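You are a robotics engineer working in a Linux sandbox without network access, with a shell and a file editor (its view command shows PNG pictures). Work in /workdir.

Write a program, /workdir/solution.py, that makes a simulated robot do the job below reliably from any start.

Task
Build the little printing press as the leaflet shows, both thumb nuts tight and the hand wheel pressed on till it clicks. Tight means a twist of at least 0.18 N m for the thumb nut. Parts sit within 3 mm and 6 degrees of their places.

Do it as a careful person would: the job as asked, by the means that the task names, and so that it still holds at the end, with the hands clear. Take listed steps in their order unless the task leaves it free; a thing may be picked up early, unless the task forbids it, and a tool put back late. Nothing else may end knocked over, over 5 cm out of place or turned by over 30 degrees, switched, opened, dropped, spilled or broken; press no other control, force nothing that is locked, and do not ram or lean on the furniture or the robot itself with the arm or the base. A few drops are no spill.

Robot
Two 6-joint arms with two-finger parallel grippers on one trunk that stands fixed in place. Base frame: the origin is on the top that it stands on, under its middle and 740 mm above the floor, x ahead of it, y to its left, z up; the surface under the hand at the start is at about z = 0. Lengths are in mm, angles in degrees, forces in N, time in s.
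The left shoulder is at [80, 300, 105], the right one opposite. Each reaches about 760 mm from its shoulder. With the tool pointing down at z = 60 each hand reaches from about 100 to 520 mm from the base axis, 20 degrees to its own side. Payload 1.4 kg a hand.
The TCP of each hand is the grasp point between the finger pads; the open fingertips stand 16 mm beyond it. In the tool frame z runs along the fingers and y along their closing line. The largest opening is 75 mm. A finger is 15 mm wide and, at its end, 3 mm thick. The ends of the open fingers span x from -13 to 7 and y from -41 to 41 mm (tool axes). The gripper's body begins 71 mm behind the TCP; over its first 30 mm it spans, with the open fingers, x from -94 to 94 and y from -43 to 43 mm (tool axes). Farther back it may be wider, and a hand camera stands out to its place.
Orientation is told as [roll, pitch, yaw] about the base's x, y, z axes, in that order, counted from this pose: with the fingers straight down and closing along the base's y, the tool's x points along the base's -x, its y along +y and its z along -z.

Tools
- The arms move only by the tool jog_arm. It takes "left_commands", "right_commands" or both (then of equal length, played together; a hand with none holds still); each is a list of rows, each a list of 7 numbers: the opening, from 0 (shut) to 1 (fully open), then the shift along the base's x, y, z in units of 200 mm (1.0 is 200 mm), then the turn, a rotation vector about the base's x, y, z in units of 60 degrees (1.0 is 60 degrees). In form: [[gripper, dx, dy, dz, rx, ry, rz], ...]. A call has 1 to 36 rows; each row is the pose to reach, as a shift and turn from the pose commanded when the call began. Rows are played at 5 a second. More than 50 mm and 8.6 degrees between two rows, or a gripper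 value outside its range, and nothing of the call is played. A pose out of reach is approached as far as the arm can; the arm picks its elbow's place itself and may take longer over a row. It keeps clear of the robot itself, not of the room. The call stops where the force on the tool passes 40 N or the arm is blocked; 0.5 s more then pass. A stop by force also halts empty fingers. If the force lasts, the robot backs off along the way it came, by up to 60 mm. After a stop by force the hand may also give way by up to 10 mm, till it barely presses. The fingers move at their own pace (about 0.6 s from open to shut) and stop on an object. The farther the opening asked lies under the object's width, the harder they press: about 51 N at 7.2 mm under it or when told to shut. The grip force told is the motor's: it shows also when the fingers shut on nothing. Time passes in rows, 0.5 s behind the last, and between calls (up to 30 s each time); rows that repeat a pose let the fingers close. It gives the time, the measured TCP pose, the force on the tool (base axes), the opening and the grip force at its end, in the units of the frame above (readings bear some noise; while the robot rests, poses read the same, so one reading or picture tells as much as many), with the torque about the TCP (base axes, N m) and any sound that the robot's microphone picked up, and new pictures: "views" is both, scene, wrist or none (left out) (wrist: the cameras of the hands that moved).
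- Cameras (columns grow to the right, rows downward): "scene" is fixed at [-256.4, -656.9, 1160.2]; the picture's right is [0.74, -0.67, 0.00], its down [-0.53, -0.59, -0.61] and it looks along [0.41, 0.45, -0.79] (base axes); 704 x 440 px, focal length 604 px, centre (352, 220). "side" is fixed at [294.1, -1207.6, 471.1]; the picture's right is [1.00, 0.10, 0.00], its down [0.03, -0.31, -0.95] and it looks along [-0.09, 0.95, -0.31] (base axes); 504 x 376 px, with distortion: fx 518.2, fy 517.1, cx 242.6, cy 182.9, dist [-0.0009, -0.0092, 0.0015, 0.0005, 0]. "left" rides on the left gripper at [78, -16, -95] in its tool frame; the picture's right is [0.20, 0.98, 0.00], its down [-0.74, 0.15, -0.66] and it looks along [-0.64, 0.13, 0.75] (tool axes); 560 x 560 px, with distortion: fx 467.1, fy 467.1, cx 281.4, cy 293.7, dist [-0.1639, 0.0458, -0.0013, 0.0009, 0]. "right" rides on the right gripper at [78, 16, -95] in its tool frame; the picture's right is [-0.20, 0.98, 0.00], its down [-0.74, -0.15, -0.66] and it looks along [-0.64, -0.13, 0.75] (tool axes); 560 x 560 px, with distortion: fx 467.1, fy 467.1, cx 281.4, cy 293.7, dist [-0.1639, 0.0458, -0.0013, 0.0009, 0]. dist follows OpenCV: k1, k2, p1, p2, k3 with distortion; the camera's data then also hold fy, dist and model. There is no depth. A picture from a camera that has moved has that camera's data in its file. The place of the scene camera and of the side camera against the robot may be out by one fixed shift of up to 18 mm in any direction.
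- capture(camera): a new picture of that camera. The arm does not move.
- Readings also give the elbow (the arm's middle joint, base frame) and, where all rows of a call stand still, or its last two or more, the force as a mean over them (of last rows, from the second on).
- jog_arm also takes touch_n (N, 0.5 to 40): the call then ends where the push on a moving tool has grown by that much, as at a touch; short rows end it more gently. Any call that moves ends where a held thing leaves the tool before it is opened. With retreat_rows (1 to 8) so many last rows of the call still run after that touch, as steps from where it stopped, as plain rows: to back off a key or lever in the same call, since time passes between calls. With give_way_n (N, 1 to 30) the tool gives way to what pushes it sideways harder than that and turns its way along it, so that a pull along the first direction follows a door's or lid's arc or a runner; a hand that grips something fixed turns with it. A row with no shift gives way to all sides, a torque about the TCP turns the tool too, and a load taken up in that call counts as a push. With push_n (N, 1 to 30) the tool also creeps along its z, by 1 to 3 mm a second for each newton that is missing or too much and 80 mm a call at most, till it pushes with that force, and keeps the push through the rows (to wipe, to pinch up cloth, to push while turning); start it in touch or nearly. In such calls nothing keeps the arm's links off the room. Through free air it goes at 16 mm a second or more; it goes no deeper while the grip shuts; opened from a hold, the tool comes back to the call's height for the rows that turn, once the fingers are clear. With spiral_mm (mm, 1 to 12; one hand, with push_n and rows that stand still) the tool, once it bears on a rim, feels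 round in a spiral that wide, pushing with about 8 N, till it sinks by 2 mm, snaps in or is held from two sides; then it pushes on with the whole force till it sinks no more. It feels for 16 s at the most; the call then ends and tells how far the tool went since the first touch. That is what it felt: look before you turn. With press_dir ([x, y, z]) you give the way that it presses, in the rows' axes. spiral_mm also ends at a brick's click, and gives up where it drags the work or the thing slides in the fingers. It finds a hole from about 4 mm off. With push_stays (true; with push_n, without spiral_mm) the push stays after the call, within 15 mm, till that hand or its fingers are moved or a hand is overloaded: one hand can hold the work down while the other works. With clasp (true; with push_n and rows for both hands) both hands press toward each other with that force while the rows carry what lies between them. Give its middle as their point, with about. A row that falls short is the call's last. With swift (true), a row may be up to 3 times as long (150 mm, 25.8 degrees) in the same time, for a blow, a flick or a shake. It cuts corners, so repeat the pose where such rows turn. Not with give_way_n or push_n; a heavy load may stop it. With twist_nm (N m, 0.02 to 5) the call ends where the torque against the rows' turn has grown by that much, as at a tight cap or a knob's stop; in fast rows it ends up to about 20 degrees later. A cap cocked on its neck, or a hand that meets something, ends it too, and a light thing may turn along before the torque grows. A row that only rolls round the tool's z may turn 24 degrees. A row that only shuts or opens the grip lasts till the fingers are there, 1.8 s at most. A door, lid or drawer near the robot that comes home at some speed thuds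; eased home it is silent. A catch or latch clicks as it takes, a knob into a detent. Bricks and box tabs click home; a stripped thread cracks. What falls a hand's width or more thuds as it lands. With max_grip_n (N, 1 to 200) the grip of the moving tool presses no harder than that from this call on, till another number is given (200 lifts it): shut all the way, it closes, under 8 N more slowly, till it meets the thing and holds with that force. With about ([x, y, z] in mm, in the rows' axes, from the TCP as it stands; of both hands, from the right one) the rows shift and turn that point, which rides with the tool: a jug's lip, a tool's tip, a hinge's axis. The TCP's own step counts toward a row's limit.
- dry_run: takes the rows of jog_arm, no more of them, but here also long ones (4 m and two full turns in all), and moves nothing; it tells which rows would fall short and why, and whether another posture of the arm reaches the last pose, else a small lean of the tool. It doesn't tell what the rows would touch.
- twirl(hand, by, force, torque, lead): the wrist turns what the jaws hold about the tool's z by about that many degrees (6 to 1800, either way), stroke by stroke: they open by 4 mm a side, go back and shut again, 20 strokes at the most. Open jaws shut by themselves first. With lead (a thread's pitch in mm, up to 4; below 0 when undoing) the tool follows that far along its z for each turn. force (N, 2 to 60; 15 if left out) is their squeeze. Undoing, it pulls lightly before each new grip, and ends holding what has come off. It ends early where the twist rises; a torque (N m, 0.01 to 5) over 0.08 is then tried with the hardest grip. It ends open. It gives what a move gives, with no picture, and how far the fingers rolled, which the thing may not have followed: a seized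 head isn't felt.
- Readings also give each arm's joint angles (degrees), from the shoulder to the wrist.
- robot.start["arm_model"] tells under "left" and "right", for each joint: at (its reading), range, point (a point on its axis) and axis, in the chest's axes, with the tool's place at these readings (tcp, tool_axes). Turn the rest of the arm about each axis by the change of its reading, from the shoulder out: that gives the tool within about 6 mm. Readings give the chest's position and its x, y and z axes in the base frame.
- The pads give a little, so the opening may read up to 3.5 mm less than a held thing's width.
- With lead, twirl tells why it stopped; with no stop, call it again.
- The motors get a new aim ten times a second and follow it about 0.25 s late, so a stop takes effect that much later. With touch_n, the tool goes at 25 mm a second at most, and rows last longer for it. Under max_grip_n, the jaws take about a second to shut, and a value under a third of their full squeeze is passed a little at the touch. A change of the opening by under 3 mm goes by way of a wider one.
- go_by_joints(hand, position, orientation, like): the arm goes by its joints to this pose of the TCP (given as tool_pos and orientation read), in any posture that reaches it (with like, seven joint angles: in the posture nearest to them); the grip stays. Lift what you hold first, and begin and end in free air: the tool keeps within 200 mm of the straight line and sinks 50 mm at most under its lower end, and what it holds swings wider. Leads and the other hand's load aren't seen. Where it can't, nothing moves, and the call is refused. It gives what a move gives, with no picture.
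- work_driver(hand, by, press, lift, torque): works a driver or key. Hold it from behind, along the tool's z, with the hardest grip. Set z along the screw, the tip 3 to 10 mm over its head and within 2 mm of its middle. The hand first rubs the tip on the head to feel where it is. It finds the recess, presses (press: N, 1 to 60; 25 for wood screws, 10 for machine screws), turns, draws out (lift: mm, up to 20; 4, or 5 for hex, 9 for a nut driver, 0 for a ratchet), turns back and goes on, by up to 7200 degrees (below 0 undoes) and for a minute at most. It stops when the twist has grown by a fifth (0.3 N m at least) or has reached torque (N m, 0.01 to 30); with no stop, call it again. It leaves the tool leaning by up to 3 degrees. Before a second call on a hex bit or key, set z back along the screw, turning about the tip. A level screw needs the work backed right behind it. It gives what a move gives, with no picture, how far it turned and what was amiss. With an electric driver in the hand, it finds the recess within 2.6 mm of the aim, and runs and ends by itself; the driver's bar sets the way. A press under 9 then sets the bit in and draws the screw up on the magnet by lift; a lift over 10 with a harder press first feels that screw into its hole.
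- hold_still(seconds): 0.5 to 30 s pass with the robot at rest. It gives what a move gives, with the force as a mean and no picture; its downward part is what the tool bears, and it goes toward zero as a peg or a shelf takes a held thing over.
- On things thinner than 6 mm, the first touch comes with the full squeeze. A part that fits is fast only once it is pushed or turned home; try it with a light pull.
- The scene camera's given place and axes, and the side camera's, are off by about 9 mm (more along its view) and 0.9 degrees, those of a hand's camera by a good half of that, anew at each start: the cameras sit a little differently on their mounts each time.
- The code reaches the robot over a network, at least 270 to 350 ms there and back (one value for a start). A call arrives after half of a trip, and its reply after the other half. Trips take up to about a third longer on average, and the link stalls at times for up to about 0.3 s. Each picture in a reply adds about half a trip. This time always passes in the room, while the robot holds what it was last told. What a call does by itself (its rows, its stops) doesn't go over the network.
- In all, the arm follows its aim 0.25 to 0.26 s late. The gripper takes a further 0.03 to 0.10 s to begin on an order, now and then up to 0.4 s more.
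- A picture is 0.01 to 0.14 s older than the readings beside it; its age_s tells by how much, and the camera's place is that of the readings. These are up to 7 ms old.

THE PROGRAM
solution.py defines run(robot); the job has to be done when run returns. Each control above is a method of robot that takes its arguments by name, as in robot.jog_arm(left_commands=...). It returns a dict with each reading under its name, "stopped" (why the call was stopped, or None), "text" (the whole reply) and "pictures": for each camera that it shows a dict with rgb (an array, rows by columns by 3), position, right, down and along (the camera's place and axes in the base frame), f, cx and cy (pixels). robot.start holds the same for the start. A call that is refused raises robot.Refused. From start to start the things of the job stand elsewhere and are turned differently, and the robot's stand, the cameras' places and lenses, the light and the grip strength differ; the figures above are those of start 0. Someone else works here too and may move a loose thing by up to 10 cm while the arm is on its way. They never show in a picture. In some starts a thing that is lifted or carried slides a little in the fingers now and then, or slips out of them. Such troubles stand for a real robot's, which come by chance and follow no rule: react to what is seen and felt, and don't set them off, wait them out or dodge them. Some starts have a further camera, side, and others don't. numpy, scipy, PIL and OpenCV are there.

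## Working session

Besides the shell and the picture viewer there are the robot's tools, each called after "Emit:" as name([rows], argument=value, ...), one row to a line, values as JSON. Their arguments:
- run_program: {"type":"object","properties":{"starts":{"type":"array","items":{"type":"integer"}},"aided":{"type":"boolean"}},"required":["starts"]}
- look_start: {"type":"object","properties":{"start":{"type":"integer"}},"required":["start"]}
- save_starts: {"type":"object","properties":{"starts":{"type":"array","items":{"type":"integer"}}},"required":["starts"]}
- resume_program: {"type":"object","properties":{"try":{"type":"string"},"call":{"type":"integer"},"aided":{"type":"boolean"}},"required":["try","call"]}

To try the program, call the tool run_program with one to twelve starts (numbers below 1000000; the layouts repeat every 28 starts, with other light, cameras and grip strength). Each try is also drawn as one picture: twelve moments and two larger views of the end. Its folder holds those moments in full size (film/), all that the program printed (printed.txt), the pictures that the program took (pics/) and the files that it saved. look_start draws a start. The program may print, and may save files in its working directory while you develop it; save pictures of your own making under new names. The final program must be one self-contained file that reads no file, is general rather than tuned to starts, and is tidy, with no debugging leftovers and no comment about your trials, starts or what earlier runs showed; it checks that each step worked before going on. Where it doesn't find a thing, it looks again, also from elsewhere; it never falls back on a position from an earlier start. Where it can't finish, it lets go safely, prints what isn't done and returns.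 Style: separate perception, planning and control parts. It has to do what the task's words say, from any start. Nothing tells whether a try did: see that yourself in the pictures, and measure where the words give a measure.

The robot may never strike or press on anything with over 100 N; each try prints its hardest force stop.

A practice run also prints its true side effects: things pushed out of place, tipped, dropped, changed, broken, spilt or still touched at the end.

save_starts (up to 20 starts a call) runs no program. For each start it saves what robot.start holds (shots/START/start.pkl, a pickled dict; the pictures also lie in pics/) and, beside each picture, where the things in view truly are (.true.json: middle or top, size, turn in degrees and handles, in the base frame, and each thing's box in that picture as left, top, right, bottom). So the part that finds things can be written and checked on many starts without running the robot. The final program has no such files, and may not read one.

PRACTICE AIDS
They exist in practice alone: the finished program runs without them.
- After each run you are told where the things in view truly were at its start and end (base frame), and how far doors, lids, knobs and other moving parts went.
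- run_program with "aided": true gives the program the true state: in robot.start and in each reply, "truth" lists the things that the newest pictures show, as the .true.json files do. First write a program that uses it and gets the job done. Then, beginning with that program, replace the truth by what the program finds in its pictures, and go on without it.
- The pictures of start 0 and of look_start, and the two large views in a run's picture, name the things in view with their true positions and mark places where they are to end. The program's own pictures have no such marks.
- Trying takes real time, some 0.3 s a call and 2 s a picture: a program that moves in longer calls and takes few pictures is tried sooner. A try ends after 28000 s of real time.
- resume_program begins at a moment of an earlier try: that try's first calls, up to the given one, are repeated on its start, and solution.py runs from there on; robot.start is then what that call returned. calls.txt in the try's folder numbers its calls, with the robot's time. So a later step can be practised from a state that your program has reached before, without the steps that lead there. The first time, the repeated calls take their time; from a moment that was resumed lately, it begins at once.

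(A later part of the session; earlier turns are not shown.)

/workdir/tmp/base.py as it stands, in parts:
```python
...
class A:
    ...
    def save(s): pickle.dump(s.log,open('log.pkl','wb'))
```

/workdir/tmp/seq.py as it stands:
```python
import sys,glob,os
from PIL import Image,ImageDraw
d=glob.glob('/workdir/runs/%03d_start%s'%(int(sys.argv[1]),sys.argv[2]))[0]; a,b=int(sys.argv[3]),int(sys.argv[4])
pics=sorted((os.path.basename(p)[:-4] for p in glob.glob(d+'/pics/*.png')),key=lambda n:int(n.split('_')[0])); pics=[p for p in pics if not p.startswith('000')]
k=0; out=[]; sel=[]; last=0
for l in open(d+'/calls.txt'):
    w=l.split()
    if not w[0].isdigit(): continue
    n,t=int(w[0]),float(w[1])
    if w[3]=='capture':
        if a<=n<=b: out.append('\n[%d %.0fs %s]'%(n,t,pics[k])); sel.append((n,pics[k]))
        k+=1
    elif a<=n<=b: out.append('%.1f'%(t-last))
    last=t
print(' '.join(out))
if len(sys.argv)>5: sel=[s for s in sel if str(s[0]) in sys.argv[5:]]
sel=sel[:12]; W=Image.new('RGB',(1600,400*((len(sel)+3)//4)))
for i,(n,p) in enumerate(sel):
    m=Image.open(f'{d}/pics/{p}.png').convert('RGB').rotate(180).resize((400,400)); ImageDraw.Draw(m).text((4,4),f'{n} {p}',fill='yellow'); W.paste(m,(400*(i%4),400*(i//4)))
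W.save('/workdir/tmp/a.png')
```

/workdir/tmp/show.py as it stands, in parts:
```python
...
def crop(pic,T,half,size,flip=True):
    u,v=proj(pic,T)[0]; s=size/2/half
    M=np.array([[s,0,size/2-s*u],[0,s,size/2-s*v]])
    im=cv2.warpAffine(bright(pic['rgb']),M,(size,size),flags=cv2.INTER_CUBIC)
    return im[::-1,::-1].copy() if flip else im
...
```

```bash
cd /workdir && grep -n "^RUBBER\|^WHITE\|^BRASS\|^STEEL\|ROLLER_PLAY\|^FRAME\|^BRIDGE\|^NUT\|^WHEEL\|^BED\|^FELT" solution.py; sed -n '/^class Kind/,/^STOCK/p' solution.py | head -260
```

```text
473:FRAME = Kind("frame", frame_shape(), "teal", [], alike=SAME)
474:BRASS = Kind("brass bearing", brass_shape(), "yellow",
479:STEEL = Kind("steel roller", roller_shape(57.6, "steel"), "steel",
482:BED = Kind("bed", bed_shape(), "black", [Grip((0, 89, 15), Y, 12, (7,)), Grip((0, 89, 15), Y, 12, (5, 3.5), 3)],
493:WHITE = Kind("white bearing", white_shape(), "white",
498:BRIDGE = Kind("bridge", bridge_shape(), "teal",
502:NUT = Kind("thumb nut", nut_shape(), "yellow", [Grip((0, 0, 11), Y, 25, (5,))],
505:WHEEL = Kind("hand wheel", wheel_shape(), "red", [Grip((16, 0, 0), Y, 54, (8, 5)), Grip((16, 0, 20), X, 16, (7,), 2.5)],
1161:FRAME_STILL, FRAME_PUSHED = (1, 1, 0.5, 0.15, 0.15, 0.5), (5, 5, 0.5, 0.15, 0.15, 3)
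2710:ROLLER_PLAY = 2.3       # how far the hand goes from the end of the upper roller's play to its middle
3027:        arm.creep(self.out, ROLLER_PLAY)
class Kind:
    """A kind of part. Its seats are poses in the frame, reached along the direction opposite to way_out."""
    name: str
    shape: Shape
    colour: str
    grips: list
    seats: list = ()
    entry: float = 0.0              # distance from the seat at which it first has to be in line
    close_fit: float = None         # distance from the seat at which the close fit begins
    sink: float = 3.0               # how far it sinks into the close fit before it surely is in
    drop: float = 4.0               # distance from the seat at which it may be let go
    guided: bool = True             # whether the frame leads it all the way to its seat
    leeway: tuple = (2, 2, 2, 4)    # how far from its seat it may be found along x, y and z, and at what angle
    slides: bool = False            # whether it lies loose in its seat, so that it can be slid into place
    lies_on: "Kind" = None          # the flat part that bears it there
    chocks: float = 0.0             # room for what keeps it from rolling where it is first found
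    alike: tuple = HALF_TURN        # turns that leave it as it is
    round_about: np.ndarray = None
    ups: tuple = (Z,)               # its axes that can point up when it rests, the usual one first
    way_out: np.ndarray = field(default_factory=Z.copy)
    marks: float = 0.0              # how far to either side of its middle it stands out most
    lookalikes: tuple = ()          # moves that leave it nearly as it is

    @property
    def middle(self):
        return self.shape.middle

    @property
    def nose(self):
        """The point that goes first into the frame."""
        return self.middle - self.way_out * (self.middle - self.shape.low)

    @property
    def radius(self):
        return self.shape.radius

    @property
    def small(self):
        return self.radius < 40

    @property
    def skim(self):
        """How near the fingertips may come to the ground; for a thin part they touch it."""
        return 0.8 if (self.shape.high - self.shape.low).min() > 5 else -0.6

    @cached_property
    def symmetries(self):
        rolls = SAME if self.round_about is None else [turn(self.round_about, a) for a in range(0, 360, 15)]
        return np.array([roll @ t for roll in rolls for t in self.alike])

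    def standing(self, up):
        """Its pose when it rests at the origin with this axis up."""
        t = pose(rotation=swing(up, Z))
        middle, lowest = apply(t, self.middle), apply(t, self.shape.corners)[:, 2].min()
        return shift(-middle[0], -middle[1], -lowest) @ t

    def nearest(self, t, reference):
        """Pose t, turned in a way that leaves the part as it is, as near as can be to the reference."""
        options = [t @ s for s in self.alike]
        if self.round_about is not None:
            axes = [o[:3, :3] @ self.round_about for o in options]
            options = [pose(o[:3, 3], swing(reference[:3, :3] @ self.round_about, axis) @ reference[:3, :3])
                       for o, axis in zip(options, axes)]
        return min(options, key=lambda o: gap(o, reference)[1])


def frame_shape():
    solids = [box(69.7, 64.8, (0, 11.8), 2.0, "teal"), box(31, (-65.3, -64), (1, 11), 0, "yellow")]
    for a in BOTH:
        x = (a * POST_X - 5.9, a * POST_X + 5.9)
        solids += [box(x, 31.8, (11, 23.8), 0.3, "teal"), box(31.7, (a * 47.4, a * 56.6), (49.6, 57), 1.0)]
        for b in BOTH:
            solids += [box(x, (b * 8.5, b * 31.8), (12, POST_TOP), 1.6, "teal"),
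                       cylinder(2, 2.85, (117, 133.7 if a != b else 123.7), (a * POST_X, b * STUD_Y), 0.7),
                       cylinder(2, 3.9, (11, 50), (a * 25, b * 52))]
    return Shape(solids, step=3.0)


def bearing_solids(height, paint):
    """An H section with a notch for the shaft in its top."""
    floor, solids = height - 11, []
    for x, y in (((-9.4, -6.5), 13.9), ((6.5, 9.4), 13.9), ((-6.5, 6.5), 7.9)):
        solids.append(box(x, y, (0, floor), 0.2, paint))
        ear = np.array([(5.4, floor), (y, floor), (y, height), (7.45, height), (5.4, height - 5)])
        solids += [prism(0, ear * (s, 1), x, 0.2, paint) for s in BOTH]
    return solids


def brass_shape():
    lips = [prism(2, np.array([(6.5, 7.9), (-6.5, 7.9), (6.5, 13)]) * s, (22.7, 22.9), 0, "yellow") for s in BOTH]
    return Shape(bearing_solids(22.9, "yellow") + lips, step=1.0)


def white_shape():
    return Shape([s.moved(shift(z=39.9) @ turn(X, 180)) for s in bearing_solids(39.9, "white")], step=1.2)


def roller_shape(shaft_end, paint):
    return Shape([cylinder(0, 16, (-35.6, 35.6), bevel=2.0, paint=paint),
                  cylinder(0, 5, (-57.6, shaft_end), bevel=0.8)], step=2.0)


def bed_shape():
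    handles = [box(21.8, (s * 83.2, s * 94.9), (5.7, 21.7), 1.5, "black") for s in BOTH]
    return Shape([box(38.9, 94.9, (0, 5.7), 0.8)] + handles, step=2.5)


def bridge_shape():
    bars = [box((s * 36.6, s * 55.4), 31.9, (0, 7.8), 0.3, "teal") for s in BOTH]
    holes = [edge for a in BOTH for b in BOTH for level, facing in ((0, -1), (7.8, 1))
             for edge in rim(2, 3.75, level, facing, (a * POST_X, b * STUD_Y))]
    return Shape(bars + [box(36.6, 12.9, (0, 7.8), 0.3, "teal")], holes, step=2.0)


def nut_shape():
    return Shape([cylinder(2, 12.5, (5.6, 15.7), bevel=0.9, paint="yellow"), cylinder(2, 7.2, (0, 6), paint="yellow")],
                 rim(2, 3.35, 15.7, 1) + rim(2, 3.35, 0, -1), step=1.0)


def wheel_shape():
    return Shape([cylinder(0, 27.4, (8.2, 24.2), bevel=1.4, paint="red"),
                  cylinder(0, 10.8, (0, 9), bevel=0.3, paint="red")], rim(0, 5.3, 0, -1))


def skew_grips(height):
    """Grips over two opposite upright edges of a bearing."""
    lines = [apply(turn(Z, angle), X) for angle in (30, 60, -30, -60)]
    return [Grip((0, 0, height), line, round(np.abs(line) @ (18.8, 27.8, 0)), (7,), 4, skew=True) for line in lines]


FRAME = Kind("frame", frame_shape(), "teal", [], alike=SAME)
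BRASS = Kind("brass bearing", brass_shape(), "yellow",
             [Grip((0, 0, 13), X, 19, (7, 9)), Grip((0, 0, 12), Y, 28, (7,), 1.5), Grip((0, 0, 12), Z, 23, (7,), 3),
              *skew_grips(13)],
             [shift(s * POST_X, 0, 24) for s in BOTH], entry=94, close_fit=94, drop=30, leeway=(2, 2, 2, 8),
             ups=(Z, X, Y, -Z), lookalikes=(shift(z=22.9) @ turn(X, 180),))
STEEL = Kind("steel roller", roller_shape(57.6, "steel"), "steel",
             [Grip((x, 0, 0), Y, 32, (7, 5.5, 9), abs(x) / 12) for x in (0, 4, -4, 8, -8)],
             [shift(z=41)], entry=82, drop=18, guided=False, leeway=(4, 3, 3, 6), chocks=7, round_about=X, marks=38)
BED = Kind("bed", bed_shape(), "black", [Grip((0, 89, 15), Y, 12, (7,)), Grip((0, 89, 15), Y, 12, (5, 3.5), 3)],
           [shift(z=57)], entry=61, close_fit=61, sink=4.2, guided=False, leeway=(2.5, 12, 2, 8), slides=True, marks=89)
PAD = Kind("felt pad", Shape([box(27.9, 64.9, (0, 3.7), 0.5, "red")], step=2.5), "red",
           [Grip((0, y, 2), X, 56, (4, 1.5), y / 30) for y in (0, 15, 25, 35, 45)]
           + [Grip((0, y, 2), X, 56, (1, 0, -1), 7) for y in (48, 56)],
           [shift(z=63)], entry=55, drop=6, guided=False, leeway=(8, 12, 2, 10), slides=True, lies_on=BED,
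           alike=HALF_TURN + tuple(shift(z=3.7) @ turn(a, 180) for a in (X, Y)))
BLACK = Kind("black roller", roller_shape(77.6, "black"), "black",
             [Grip((x, 0, 0), Y, 32, (7, 5.5, 9), abs(x) / 10) for x in (0, 8, -8, 16, -16)],
             [shift(z=83)], entry=40, guided=False, leeway=(2.5, 4.5, 2, 5), chocks=7, alike=SAME, round_about=X,
             lookalikes=(turn(Z, 180), shift(20) @ turn(Z, 180), shift(20), shift(-20)))
WHITE = Kind("white bearing", white_shape(), "white",
             [Grip((0, 0, 31), X, 19, (4, 7)), Grip((0, 0, 22), X, 19, (6,), 1), Grip((0, 0, 16), X, 19, (6, 10), 2),
              Grip((0, 0, 30), Y, 28, (6, 9), 1.5), *skew_grips(30)],
             [shift(s * POST_X, 0, 77.5) for s in BOTH], entry=40.5, close_fit=40.5, drop=22, leeway=(2, 2, 2, 8),
             ups=(Z, X, Y, -Z), lookalikes=(shift(z=39.9) @ turn(X, 180),))
BRIDGE = Kind("bridge", bridge_shape(), "teal",
              [Grip((0, 0, 4), Y, 26, (7, 2.5, 0.5)), Grip((POST_X, 0, 4), Y, 64, (7, 2.5), 3, 14)],
              [shift(z=POST_TOP)], entry=16, close_fit=16,
              alike=HALF_TURN + tuple(shift(z=7.8) @ turn(a, 180) for a in (X, Y)))
NUT = Kind("thumb nut", nut_shape(), "yellow", [Grip((0, 0, 11), Y, 25, (5,))],
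           [shift(s * POST_X, -s * STUD_Y, 126) for s in BOTH], entry=8, close_fit=8, sink=1.1,
           leeway=(2.5, 2.5, 9, 10), alike=SAME, round_about=Z, ups=(Z, -Z, X))
WHEEL = Kind("hand wheel", wheel_shape(), "red", [Grip((16, 0, 0), Y, 54, (8, 5)), Grip((16, 0, 20), X, 16, (7,), 2.5)],
             [shift(62.5, 0, 83)], entry=17, close_fit=13, sink=6, leeway=(3.5, 2.5, 2.5, 6), chocks=8, alike=SAME,
             round_about=X, ups=(Z, -X), way_out=X, lookalikes=(shift(32.4) @ turn(Z, 180),))
STOCK = [FRAME, BRASS, BRASS, STEEL, BED, PAD, BLACK, WHITE, WHITE, BRIDGE, NUT, NUT, WHEEL]
```

```bash
cd /workdir && python3 tmp/seq.py 42 311 380 700 433 466 469 491 509 514 524 526 541 566 572 583 >/dev/null
```

```text
(no output)
```

View /workdir/tmp/a.png

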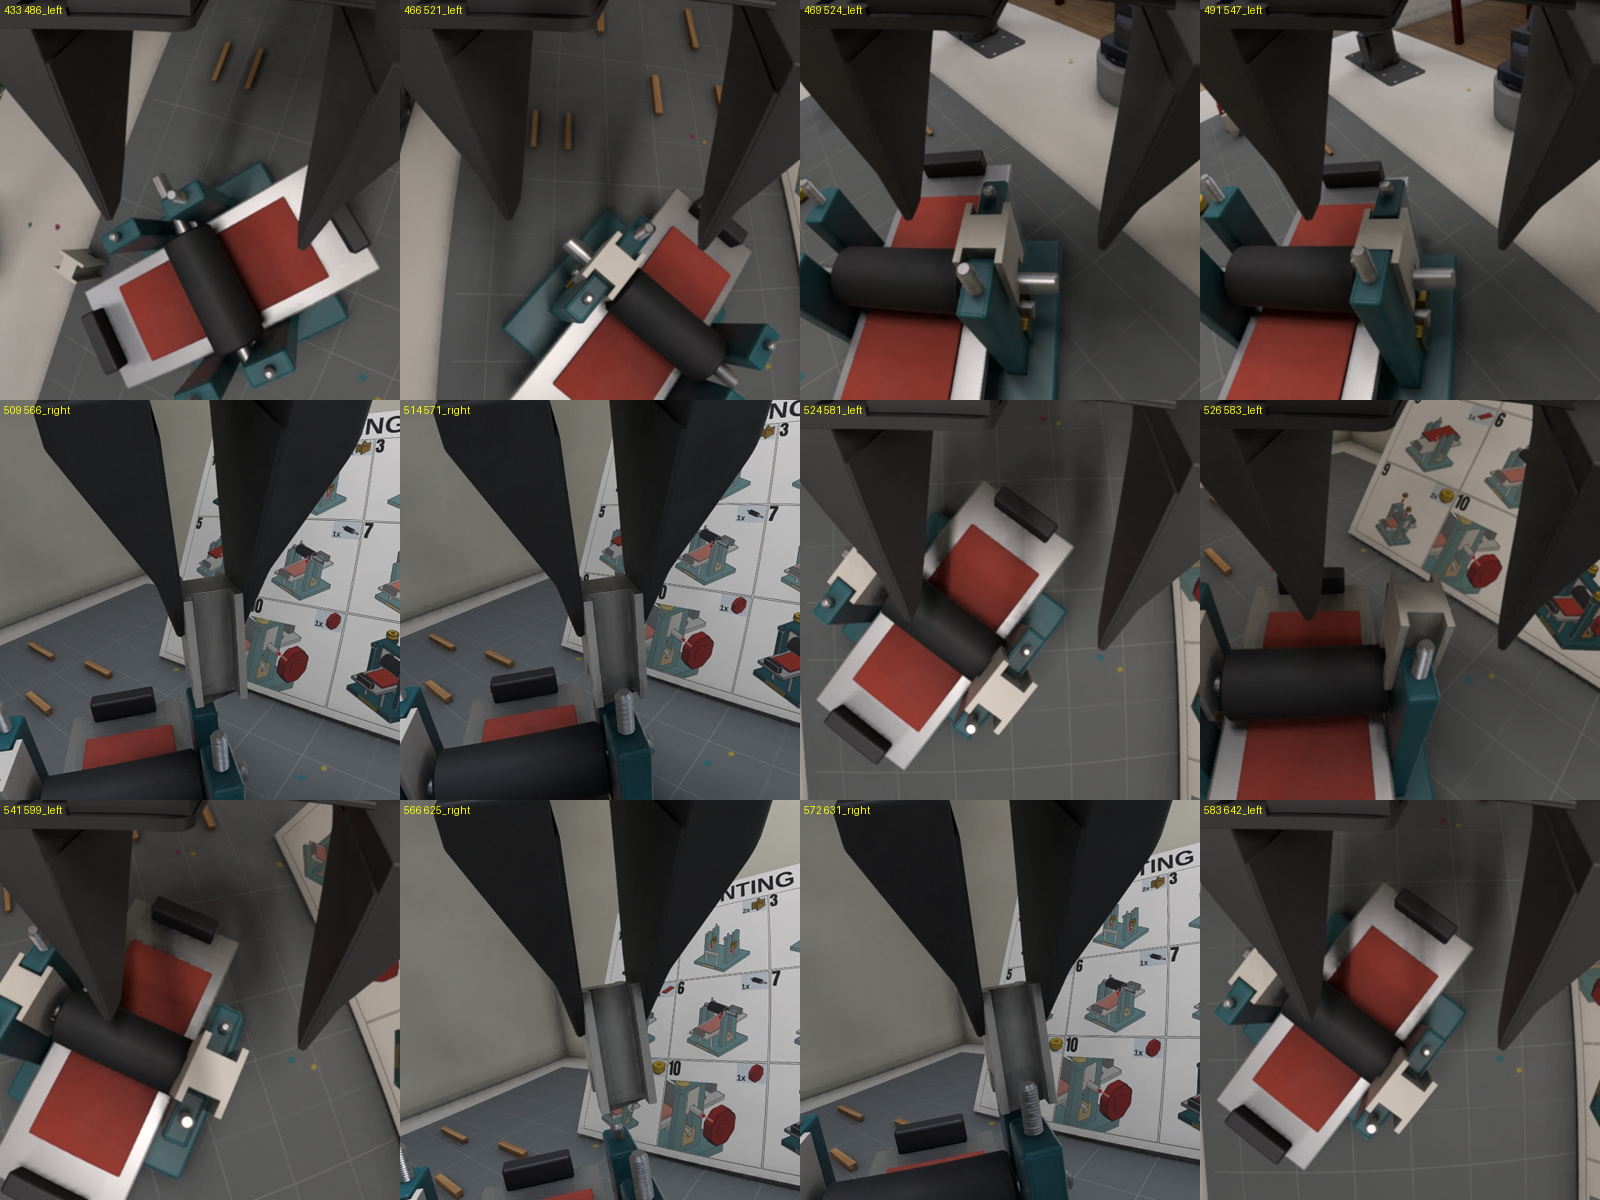

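```bash
cd /workdir; python3 tmp/seq.py 42 311 524 983 | cut -c1-110 | grep -v "^$" | head -120; cat tmp/diag.py | head -60; cat tmp/wrapper.py | head -80
```

```text
[524 1193s 581_left] 4.3 
[526 1198s 583_left] 2.2 3.5 4.3 
[530 1208s 587_right] 2.5 1.5 2.1 1.6 4.5 2.7 1.7 2.7 4.4 4.4 
[541 1236s 599_left] 3.8 
[543 1241s 601_left] 4.9 
[545 1246s 603_left] 3.0 
[547 1249s 605_left] 4.0 
[549 1254s 607_left] 3.5 
[551 1258s 609_left] 2.4 3.7 4.3 
[555 1269s 613_right] 2.5 1.3 2.1 1.1 1.1 1.7 2.4 2.7 
[564 1284s 623_right] 2.2 
[566 1286s 625_right] 2.3 1.1 1.0 1.1 1.1 
[572 1294s 631_right] 2.3 2.1 2.1 3.1 2.5 2.1 1.7 2.7 4.6 5.0 
[583 1322s 642_left] 4.3 
[585 1327s 644_left] 2.3 3.7 4.5 
[589 1338s 648_right] 2.5 1.2 1.2 2.1 1.1 1.0 1.1 1.2 1.6 4.6 2.6 1.7 2.7 4.4 4.3 
[605 1371s 665_left] 3.4 
[607 1375s 667_left] 4.7 
[609 1380s 669_left] 3.2 
[611 1384s 671_left] 4.0 
[613 1388s 673_left] 3.8 
[615 1392s 675_left] 2.4 3.8 4.4 
[619 1403s 679_right] 2.5 1.4 1.1 1.1 1.1 2.1 1.0 1.3 1.1 1.1 1.6 2.3 2.7 
[633 1424s 694_right] 2.2 
[635 1427s 696_right] 2.4 1.6 
[638 1431s 699_right] 2.4 2.7 2.3 1.8 1.7 2.7 4.8 4.9 
[647 1455s 708_left] 4.2 
[649 1459s 710_left] 2.3 3.6 4.5 
[653 1470s 714_right] 2.6 1.4 2.0 1.3 1.4 1.0 1.2 1.7 4.2 2.6 1.7 2.7 4.3 4.1 
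[668 1503s 730_left] 4.0 
[670 1507s 732_left] 3.9 
[672 1512s 734_left] 3.2 
[674 1515s 736_left] 4.1 
[676 1520s 738_left] 3.6 
[678 1524s 740_left] 2.5 3.6 4.5 
[682 1534s 744_right] 2.5 1.4 1.1 1.3 2.2 1.1 1.1 1.0 1.1 1.7 2.3 2.7 
[695 1554s 757_right] 2.2 
[697 1557s 759_right] 2.4 1.3 1.1 1.1 1.1 
[703 1564s 765_right] 2.5 2.1 3.2 2.5 1.9 1.7 2.7 4.8 4.9 
[713 1591s 776_left] 4.3 
[715 1596s 778_left] 2.3 3.6 4.5 
[719 1606s 782_right] 2.5 1.5 1.3 1.3 2.0 1.3 1.1 1.2 1.3 1.7 4.2 2.5 1.7 2.7 4.4 4.4 
[736 1642s 799_left] 4.0 
[738 1646s 801_left] 4.0 
[740 1651s 803_left] 3.1 
[742 1654s 805_left] 4.1 
[744 1659s 808_left] 3.6 
[746 1662s 810_left] 2.7 3.8 4.3 
[750 1674s 814_right] 2.5 1.3 2.1 1.1 1.3 1.1 1.2 1.8 2.3 2.6 
[761 1692s 825_right] 2.2 
[763 1694s 827_right] 2.4 1.1 1.3 1.2 1.1 
[769 1702s 833_right] 2.5 2.2 2.1 2.1 2.1 2.8 2.7 2.1 1.7 2.7 4.5 5.0 
[782 1734s 846_left] 4.3 
[784 1739s 848_left] 2.3 3.5 4.4 
[788 1750s 853_right] 2.6 1.2 2.1 1.1 1.1 1.1 1.1 1.7 4.5 2.8 1.6 2.7 4.4 4.3 
[803 1782s 868_left] 3.7 
[805 1786s 870_left] 5.0 
[807 1792s 872_left] 3.0 
[809 1795s 874_left] 4.2 
[811 1800s 876_left] 3.7 
[813 1804s 878_left] 2.7 3.7 4.5 
[817 1815s 882_right] 2.5 1.3 1.1 1.1 1.1 2.0 1.2 1.7 2.3 2.7 
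[828 1832s 893_right] 2.1 
[830 1835s 895_right] 2.3 1.3 1.1 1.3 1.1 
[836 1842s 902_right] 2.3 3.0 2.5 2.1 1.4 2.7 4.6 4.9 
[845 1866s 911_left] 4.3 
[847 1871s 913_left] 2.4 3.6 4.3 
[851 1882s 917_right] 2.5 1.4 1.1 2.2 1.7 4.5 2.7 1.7 2.6 4.5 4.3 
[863 1911s 929_left] 3.7 
[865 1915s 931_left] 4.9 
[867 1921s 933_left] 3.0 
[869 1924s 935_left] 4.0 
[871 1928s 937_left] 3.6 
[873 1932s 939_left] 2.7 3.8 4.3 
[877 1944s 944_right] 2.5 1.5 1.1 1.1 2.1 1.8 2.3 2.8 
[886 1959s 953_right] 2.1 
[888 1962s 955_right] 2.4 1.5 1.4 1.0 
[893 1968s 960_right] 2.3 2.1 3.0 2.4 1.9 1.7 2.7 4.5 5.0 
[903 1994s 970_left] 4.3 
[905 1999s 972_left] 2.5 3.6 4.3 
[909 2010s 976_right] 2.5 1.3 1.3 2.1 1.8 4.4 2.7 1.8 2.6 4.3 4.2 
[921 2039s 988_left] 3.9 
[923 2044s 990_left] 5.0 
[925 2049s 993_left] 2.9 
[927 2052s 995_left] 4.1 
[929 2057s 997_left] 3.5 
[931 2061s 999_left] 2.7 3.7 4.4 
[935 2072s 1003_right] 2.5 1.3 1.1 1.1 2.1 1.3 1.7 2.3 2.7 
[945 2088s 1013_right] 2.2 
[947 2091s 1015_right] 2.5 1.1 1.2 1.4 1.0 
[953 2098s 1021_right] 2.7 3.1 2.5 2.0 1.4 2.7 4.9 4.9 
[962 2123s 1030_left] 4.2 
[964 2128s 1032_left] 2.4 3.6 4.3 
[968 2138s 1036_right] 2.5 1.5 2.0 1.1 1.7 4.4 2.7 1.6 2.7 4.4 4.3 
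[980 2168s 1049_left] 4.0 
[982 2172s 1051_left] 4.2
from dev import *
from builtins import print
from collections import Counter
import noway
lib.note=lambda *a:None
def ck(run,start,name): return undump(folder(run,start)+'/ck_%s.pkl'%name)[0]
def why(tr,row):
    h=tr.handling(row); room=tr.rooms[h.arm]; arm=h.arm
    opening,c=tr.approach(h)
    if c<1.5: return 'approach %.0f'%c
    return ' '.join(noway.parts_of(room,within_reach(arm,t),opening,None) for t in (shifted(h.tool,2.5*Z),h.tool@shift(z=-BACK_OFF)))
def takes(b,th,n=8):
    tr=Transfer(b.arms,b.scene,th,[]); res=[(tr.handling(r).arm.hand[0],why(tr,r),rel(tr.handling(r))) for r in range(len(tr.rows['hold']))]
    import re
    print(th.kind.name,th.middle,'rows',len(res),Counter((r[0],re.sub(r'[-\d]','',r[1])) for r in res))
    val=lambda r:-99 if 'app' in r[1] else min(int(x[1:]) for x in r[1].split())
    for r in sorted(res,key=lambda r:-val(r))[:n]: print('   ',r[1],r[2])
import sys; sys.path.insert(0,'/workdir/tmp')
from full import *
lib.ATTEMPTS=4
def run(robot):
    full(robot)
```

```bash
cd /workdir && cat > tmp/crop.py <<'E'
import sys
from PIL import Image,ImageDraw
d=sys.argv[1]; box=tuple(map(int,sys.argv[2].split(','))); names=sys.argv[3:]
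W=Image.new('RGB',(1600,400*((len(names)+3)//4)))
for i,p in enumerate(names):
    m=Image.open(f'{d}/pics/{p}.png').convert('RGB').rotate(180).crop(box).resize((400,400),Image.LANCZOS); ImageDraw.Draw(m).text((4,4),p,fill='yellow'); W.paste(m,(400*(i%4),400*(i//4)))
W.save('/workdir/tmp/a.png')
E
python3 tmp/crop.py runs/042_start311 130,200,430,500 583_left 601_left 644_left 667_left 710_left 732_left 778_left 801_left 848_left 870_left 1032_left 1051_left; cat tmp/full.py; cat tmp/dev.py | head -80; grep -n "SEATING_FORCE =" -B8 -A12 solution.py
```

```text
"""Instrumented full run."""
from dev import *
import dev,resource,noway
def frame_table(tr):
    T=truth_things(tr); f=[t for t in T if t.kind is FRAME]
    if not f: return 'no frame in truth'
    out=[]
    for t,raw in zip(T,[t for t in tr if t['name'] in NAMES]):
        if t.kind is FRAME: continue
        l=inverse(f[0].pose)@t.pose
        if t.kind is BLACK: l=l@shift(10)@shift(-10)
        mid=apply(inverse(f[0].pose),raw['centre'])
        s=min(t.kind.seats,key=lambda s:np.linalg.norm(mid-apply(s,t.kind.middle))); d=mid-apply(s,t.kind.middle)
        yaw=0 if t.kind is NUT else wrap(heading(l),180)
        out.append('%s%s/%.0f/%s'%(t.kind.name[:5],d.round(1).tolist(),yaw,raw.get('tilt')) if np.linalg.norm(d)<40 else t.kind.name[:5]+':loose')
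    return ' '.join(out).replace(', ',',')
def instrument():
    noway.hook(say)
    ts=Builder.take_stock
    def take_stock(b):
        if b.scene.things: return
        ts(b); R=dev.R; b.done=[]
        if R.truth:
            b.W=truth_to_world(b.arms[0].calibration,R.start); tr=pickle.load(open('/workdir/tmp/T.pkl','rb'))[int(os.getcwd().split('start')[-1])%28]
            say('STOCK',' '.join('%s%s'%(t.kind.name[:5],err(b,t,tr) if t.lying else 'MISSING') for t in b.scene.things))
        checkpoint(b,'stock')
    Builder.take_stock=take_stock
    bi=Builder.build_in
    def build_in(b,th):
        if th in b.done: return
        name=th.kind.name.split()[0]+str(sum(t.kind is th.kind for t in b.done)); say('BEGIN',name)
        bi(b,th); b.done.append(th)
        say('DONE',name,dev.R.truth and seat_err(b,th),'rss',resource.getrusage(0).ru_maxrss//1024); checkpoint(b,name)
    Builder.build_in=build_in
    lk=Workplace.look
    def look(b,arm):
        if len(keep)>8: flush()
        p=lk(b,arm); p_last[0]=p.num; return p
    Workplace.look=look
    lib.note=lambda *a: say(' p%d'%p_last[0],*[round(x,2) if isinstance(x,float) else x.round(1) if isinstance(x,np.ndarray) else x for x in a])
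p_last=[0]
def full(robot,resume=None):
    R=begin(robot); instrument()
    try:
        b=restore(*resume) if resume else Builder(R)
        b.build()
    except Exception: say('CRASH',traceback.format_exc())
    try:
        R.capture(camera='scene'); say('END',R.truth and frame_table(R.truth))
    except Exception: say('CRASH',traceback.format_exc())
    finish()
"""Development harness: recording proxy, checkpoints, truth seeding."""
import sys,pickle,time,copyreg,os,traceback; sys.path.insert(0,'/workdir/tmp')
import lib
from tru import *
KINDS={k.name:k for k in STOCK}
def get_kind(n): return KINDS[n]
copyreg.pickle(Kind,lambda k:(get_kind,(k.name,)))
SHAPES={k.name:k.shape for k in STOCK}; SHAPES.update(mast=MAST,palm=PALM,back=CAMERA_BRACKET,motor=HAND_MOTOR,foot=ARM_FOOT)
for d,n in ((FINGERS,'f'),(FINGERTIPS,'t'),(FINGER_ROOTS,'r'),(ARM_LINKS,'l')):
    for k,v in d.items(): SHAPES[n+str(k)]=v
SID={id(v):k for k,v in SHAPES.items()}
class Pk(pickle.Pickler):
    def persistent_id(s,o):
        if isinstance(o,Rec): return 'robot'
        if isinstance(o,Shape): return SID.get(id(o))
class Un(pickle.Unpickler):
    robot=None
    def persistent_load(s,k): return s.robot if k=='robot' else SHAPES[k]
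def _ss(s,d):
    s.__dict__.update(d); s.middle=(s.low+s.high)/2; s.radius=float(np.linalg.norm(s.corners-s.middle,axis=1).max())
Shape.__setstate__=_ss
def dump(o,fn):
    with open(fn,'wb') as f: Pk(f).dump(o)
def _bs(s,d):
    s.__dict__.update(d); s.__dict__.setdefault("failures",[])
Builder.__setstate__=_bs
def undump(fn,robot=None):
    with open(fn,'rb') as f: u=Un(f); u.robot=robot; return u.load()
class Rec:
    def __init__(s,r): s.r=r; s.start=r.start; s.Refused=r.Refused; s.n=0; s.log=[]; s.truth=r.start.get('truth'); s.last=None
    def __getattr__(s,name):
        f=getattr(s.r,name)
        def call(**k):
            s.n+=1
            if time.time()-T0>LIMIT[0] and not (name=='capture' and k.get('camera')=='scene'): raise TimeoutError('dev limit')
            rep=f(**k); s.last=rep
            if 'truth' in rep: s.truth=rep['truth']
            s.log.append((s.n,name,k,{a:b for a,b in rep.items() if a!='pictures'}))
            return rep
        return call
T0=time.time(); LIMIT=[9000]
def say(*a):
    with open('dev.txt','a') as f: print('[%d %.0f/%.0fs]'%(R.n if R else 0,time.process_time(),time.time()-T0),*a,file=f)
R=None; PICS=[]
def hook_pictures():
    place=Arm.place
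    def place2(s,p):
        place(s,p)
        if not hasattr(p,'num'): p.num=len(PICS); p.hand=s.hand; p.call=R.n; p.truth=R.truth; PICS.append(None); keep.append(p)
    Arm.place=place2
keep=[]
def flush():
    os.makedirs('P',exist_ok=True)
    while keep:
        p=keep.pop(0); d=dict(p.__dict__); d['rgb']=cv2.imencode('.png',p.rgb)[1]; d['blocked']=cv2.imencode('.png',p.blocked.astype(np.uint8))[1]
        dump(d,'P/%03d.pkl'%p.num)
def folder(run,start=None):
    import glob
    return glob.glob('/workdir/runs/%03d_start%s'%(run,'*' if start is None else start))[0]
def getpic(run,n,start=None):
    d=undump(folder(run,start)+'/P/%03d.pkl'%n); p=Picture.__new__(Picture); p.__dict__.update(d)
    p.rgb=cv2.imdecode(d['rgb'],1); p.blocked=cv2.imdecode(d['blocked'],0)>0; return p
def begin(robot):
    global R
    R=Rec(robot); hook_pictures(); return R
def finish():
    flush(); pickle.dump(R.log,open('log.pkl','wb'))
def checkpoint(b,name):
    flush(); dump((b,R.n,len(PICS)),'ck_%s.pkl'%name); say('CK',name,'call',R.n)
def restore(run,name):
    b,R.n,n=undump(folder(run,int(os.getcwd().split('start')[-1]))+'/ck_%s.pkl'%name,R); PICS.extend([None]*n); return b
def truth_to_world(cal,st):
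    B=board_pose(st['truth'])@shift(15.3,0,0)
    t=read_pose(st,cal.hand); d=cal.tool(backward(cal.hand,t))[:3,3]-apply(inverse(B),t[:3,3])
    return shift(*np.round(d[:2]/50)*50)@inverse(B)
def err(b,thing,tr=None):
    """error of a thing against the newest truth (in the thing's true axes)"""
    ts=[t for t in truth_things(tr or R.truth,b.W) if t.kind is thing.kind]
    if not ts: return None
    t=min(ts,key=lambda t:np.linalg.norm(t.middle-thing.middle))
2697-            frame.pose = frame.pose @ turn(Z, 180)
2698-
2699-
2700-# =============================================================================
2701-# CONTROL: taking, leaving and fitting parts
2702-# =============================================================================
2703-
2704-TAP_FORCE = 2.2         # N
2705:SEATING_FORCE = 2.5     # N
2706-RUN_UP = 6.0
2707-MOST_TAPS = 20
2708-MOST_PRESS = 14.0       # N
2709-TRIAL_PULL = 26.0       # how far the soft arm draws at a part to find out whether it is fast
2710-ROLLER_PLAY = 2.3       # how far the hand goes from the end of the upper roller's play to its middle
2711-SEATED = 0.18           # N m: the twist that shows a nut to have reached the bridge
2712-TIGHT = 0.35            # N m: the twist that it is drawn to, well above the 0.18 asked for
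2713-TIGHT_LAG = 3.2         # degrees by which the soft wrist falls behind under that twist
2714-
2715-
2716-class Search:
2717-    """Where to try next for an opening that was missed; each miss makes the places around it less likely."""
```

View /workdir/tmp/a.png

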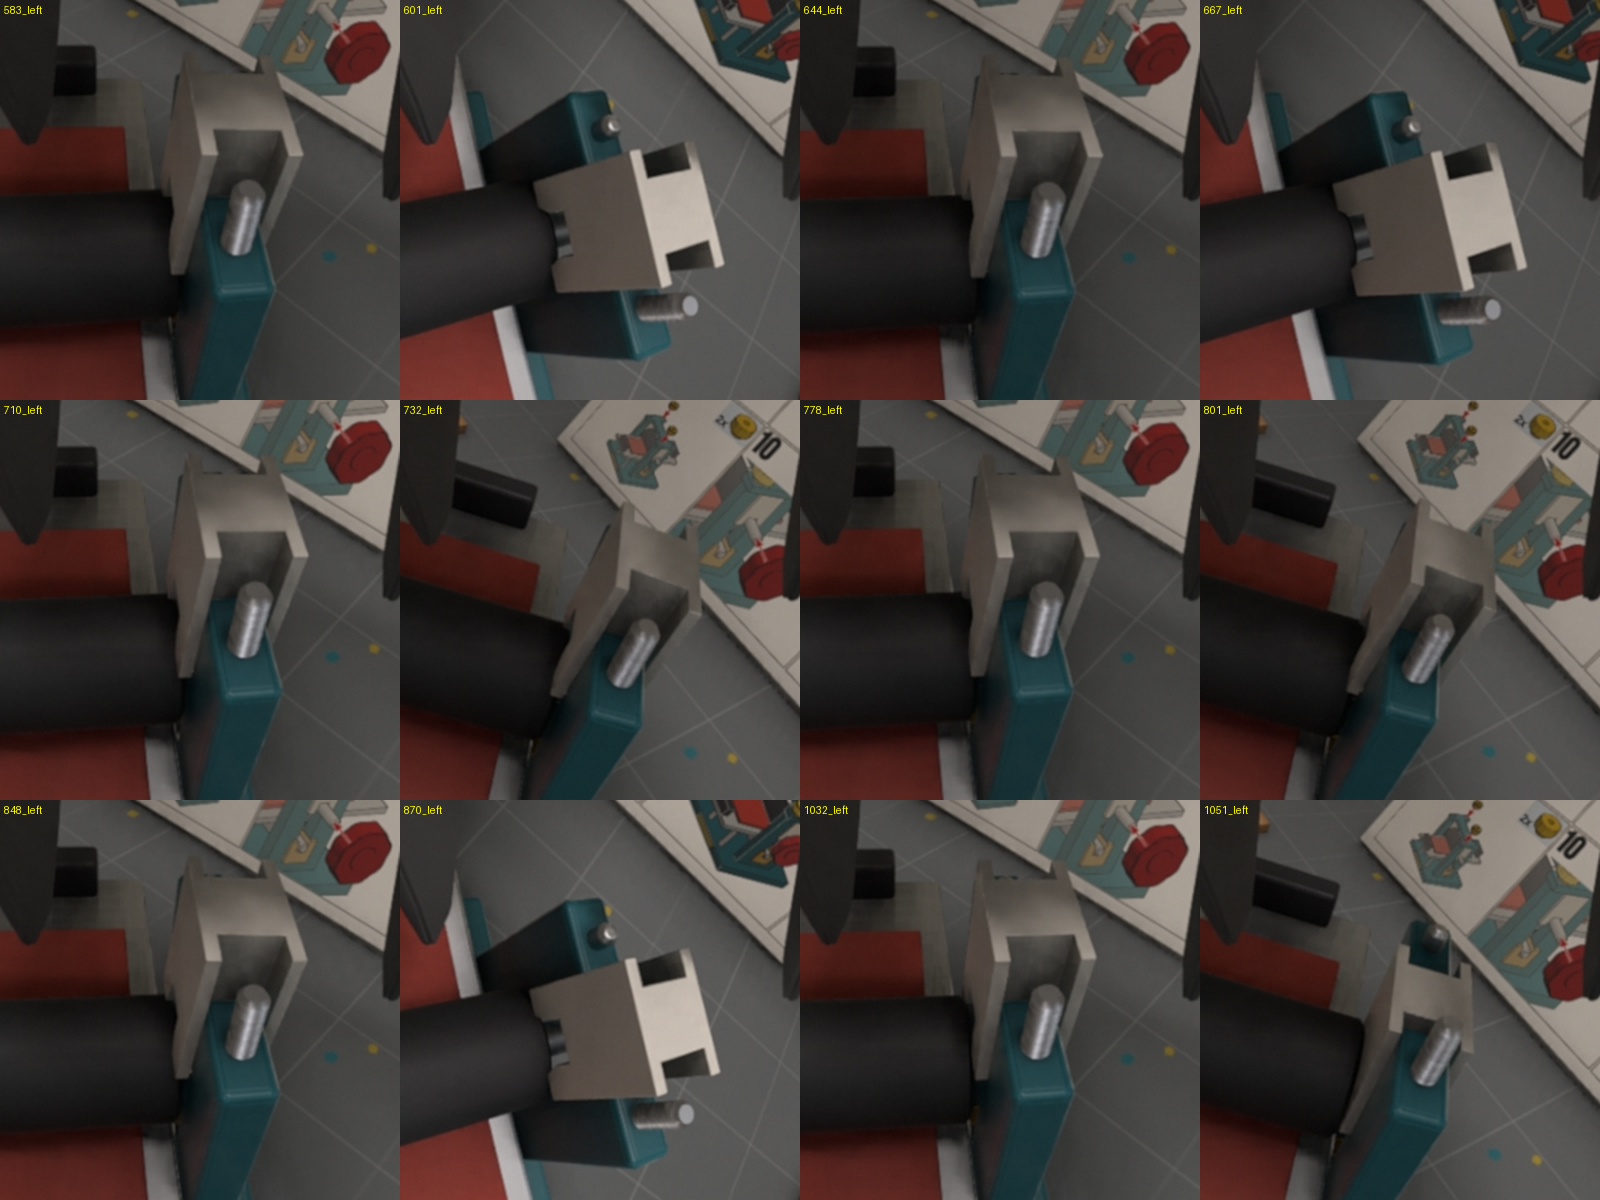

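```bash
cd /workdir && sed -n '/^class Workplace/,/^TAP_FORCE/p' solution.py
```

```text
class Workplace:
    """The two arms in their scene: planned moves, pictures, and what these tell of the parts."""

    def __init__(self, robot):
        self.robot, self.scene, self.area = robot, Scene(), WORK_AREA
        self.arms = left, right = [Arm(robot, hand) for hand in SIDES]
        left.other, right.other = right, left

    def go(self, arm, goal, alone=True):
        """Moves an arm to a posture along a clear path, once the other arm is out of the way."""
        if alone:
            self.park(arm.other)
        path = plan_path(Room(arm, self.scene), arm.rest, goal, arm.opening, arm.carried)
        if path is None:
            raise Setback(f"the {arm.hand} arm has no clear way")
        arm.travel(path, 0.6 if arm.load else 1.0)

    def park(self, arm):
        if not arm.parked:
            self.go(arm, arm.parking, alone=False)

    def open_hand(self, arm):
        if arm.grip < 1 and not arm.load and Room(arm, self.scene).clearance(arm.q, MAX_OPENING) > 5:
            arm.set_opening(MAX_OPENING)

    def look(self, arm):
        picture = arm.look()
        self.scene.cast_on([picture])
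        return picture

    def cover(self, arm, points, pictures, take, need=2.0, detail=36):
        """Adds pictures until each point is shown well enough, as far as the arm can show it."""
        need = need - sum((shown(p, points) for p in pictures), np.zeros(len(points)))
        survey = Survey(Room(arm, self.scene, other_q=arm.other.parking), points)
        while (q := survey.next(np.maximum(need, 0), len(points) / detail)) is not None:
            with suppress(Setback):
                self.go(arm, q)
                self.open_hand(arm)
                pictures.append(take(arm))
                need -= shown(pictures[-1], points)

    def calibrate(self):
        """Calibrates both arms and returns pictures of all that they reach, taken from above any part."""
        self.scene.fixtures, self.scene.bounds = [(MAST, np.eye(4))], [LOW_SPACE] + UNSEEN
        for arm in self.arms:
            arm.line(shift(z=TALLEST_PART - 8 - arm.aim[2, 3]) @ arm.aim, speed=0.5)
            arm.travel([arm.rest, raised(arm.hand, arm.rest, TALLEST_PART + 55), arm.parking])
        points, pictures = ground_points(*self.area, 20).reshape(-1, 3), {arm: [] for arm in self.arms}
        for arm, taken in pictures.items():
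            for need in (2, 4, 6):
                if len(arm.calibration.sightings) < 6:
                    self.cover(arm, points[SIDES[arm.hand] * (points[:, 1] - 100) > -80], taken, Arm.capture, need)
                    arm.calibration.learn_afresh([p.sighting for p in taken if p.sighting is not None])
            if len(arm.calibration.sightings) < 3:
                raise Setback(f"the {arm.hand} camera does not show the grid of the work board")
        tie_together(*[arm.calibration for arm in self.arms], self.robot.start)
        for arm, taken in pictures.items():
            for picture in taken:
                arm.place(picture)
        return pictures

    def map_out(self, taken):
        """Finds the board, the leaflet and the walls in each arm's pictures; returns all the pictures."""
        scene, base, pictures = self.scene, self.arms[0].calibration.base, sum(taken.values(), [])
        scene.board, foot = find_board_and_leaflet(pictures)
        scene.fixtures, scene.feet = [(MAST, base), (LEAFLET, pose(foot))], [(ARM_FOOT, arm.foot) for arm in self.arms]
        scene.cast_on(pictures)
        for arm in self.arms:
            arm.lens.grey[:] = board_grey(taken[arm], scene.board)
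        wall = find_side_wall(pictures, base, scene.board)
        scene.bounds = [LOW_SPACE, (block((-10, 400), 1200, (0, 900)), shift(scene.board[1, 0])),
                        (block(900, (-15, 400), (0, 900)), base @ shift(y=wall))]
        self.area = np.array([[WORK_AREA[0, 0], scene.board[0, 1] - 130], [WORK_AREA[1, 0], wall - 20]])
        return pictures

    def take_stock(self):
        """Finds all that the work needs, then frees the space down to the table for the arms."""
        scene, pictures = self.scene, self.map_out(self.calibrate())
        find_parts(STOCK, scene, pictures, self.area)
        if scene.missing():
            self.search(scene.missing(), self.area, pictures, need=3, detail=150)
        if FRAME in scene.missing():
            raise Setback("the frame is not to be seen")
        scene.cast_on(pictures)
        scene.rests = [(t.kind, t.pose) for t in scene.loose() if t.kind.chocks or not t.kind.small]
        scene.wood = find_strips(pictures, scene.board)
        right = min([scene.board[0, 1] - 95] + [t.middle[1] - 120 for t in scene.things])
        scene.bounds = scene.bounds[1:] + [(block((130, 900), (-600, 0), (0, 130)), shift(y=right))]
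        scene.things += [Thing(kind, scene.frame.pose, lying=False) for kind in scene.missing()]
        self.orient_frame(pictures)

    def search(self, kinds, area, pictures, need=2.0, detail=36):
        """Looks over an area, adding to the pictures, and returns those of the parts that lie in it."""
        area = np.clip(area, *self.area)
        points = ground_points(*area, 20).reshape(-1, 3)
        points = points[[Obstacles(self.scene.fixtures).from_points(p[None], 1) > 0 for p in points]]
        for arm in self.arms_near(points.mean(0)):
            self.cover(arm, points, pictures, self.look, need, detail)
        return find_parts(kinds, self.scene, pictures, area) if pictures else []

    def seek(self, kind, near):
        """The pose of a part that has gone astray, looked for ever farther from a point."""
        pictures = []
        for radius, need, detail in ((130, 2, 12), (130, 4, 36), (300, 2.5, 36), (1500, 3, 150)):
            for thing in self.search([kind], near[:2] + [[-radius], [radius]], pictures, need, detail):
                there = kind is FRAME or self.look_over(thing)
                self.scene.things.remove(thing)
                if there:
                    return thing.pose
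        raise Setback(f"the {kind.name} is not to be found")

    def arms_near(self, point):
        return sorted(self.arms, key=lambda a: (a.holding, np.linalg.norm(point - arm_base(a.hand)) + 130 * a.parked))

    def view(self, point, distance, earlier=(), direction=Z, see=None, arm=None):
        """A picture of a point, from another side than the earlier pictures, or None."""
        shun = [p.pose[:3, 3] - point for p in earlier]
        for arm in [arm, arm.other] if arm else self.arms_near(point):
            room = Room(arm, self.scene, other_q=arm.other.parking)
            views = plan_views(room, point, distance * np.array([1, 0.85, 0.7, 1.25, 1.6]), direction, shun, see=see)
            for q, _ in itertools.islice(views, 4):
                with suppress(Setback):
                    self.go(arm, q)
                    self.open_hand(arm)
                    return self.look(arm)
        return None

    def examine(self, thing, fitter, arm=None):
        """Fits a thing to two close pictures, or to more while it stays in doubt; None if there is no view of it."""
        kind, pictures, fit, distance = thing.kind, [], None, 120 + 1.3 * thing.kind.radius
        top = thing.middle + (apply(thing.pose, kind.shape.corners)[:, 2].max() + 3 - thing.middle[2]) * Z
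        for enough in (None, 0.55, WELL_SEEN, 0.0):
            views = (self.view(thing.middle, distance, pictures, see=see, arm=arm) for see in (top[None], None))
            pictures += itertools.islice(filter(None, views), 1)
            self.scene.cast_on(pictures, [thing])
            if enough is not None and sum(len(outline(kind.shape, thing.pose, p).points) for p in pictures) > 40:
                fit = fitter(thing, self.scene, pictures)
                if not (0.25 < fit.score < enough or fit.in_doubt or 0 < fit.support < 180):
                    break
        return fit

    def look_over(self, thing, arm=None, fitter=settle_pose):
        """Brings the pose of a thing up to date; False if it is seen not to be there."""
        fit = self.examine(thing, fitter, arm)
        if fit and fit.score > WELL_SEEN:
            self.scene.place(thing, fit.pose)
        return fit is None or fit.score > WELL_SEEN

    def locate(self, thing, arm=None, fitter=settle_pose):
        """Finds out where a thing lies now."""
        if thing.lying and self.look_over(thing, arm, fitter):
            return
        astray = [thing] + self.scene.built() * (thing.kind is FRAME)
        for part in astray:
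            part.lying = False
        self.scene.place(thing, self.seek(thing.kind, thing.middle))
        for part in astray:
            part.lying = True

    def orient_frame(self, pictures):
        """Tells the frame's front from its back by the name plate."""
        frame, views = self.scene.frame, []
        self.locate(frame)
        for side in [turn(Z, 180 * k) for k in range(6)]:
            evidence = name_plate_evidence(frame.pose, pictures + views)
            if abs(evidence) > 1.5:
                break
            plate, outward = apply(frame.pose @ side, NAME_PLATE), -(frame.pose @ side)[:3, 1]
            views += filter(None, [self.view(plate.mean(0), 190, views, outward + Z, plate + 2 * outward)])
        if evidence < 0:
            frame.pose = frame.pose @ turn(Z, 180)


# =============================================================================
# CONTROL: taking, leaving and fitting parts
# =============================================================================

TAP_FORCE = 2.2         # N
```

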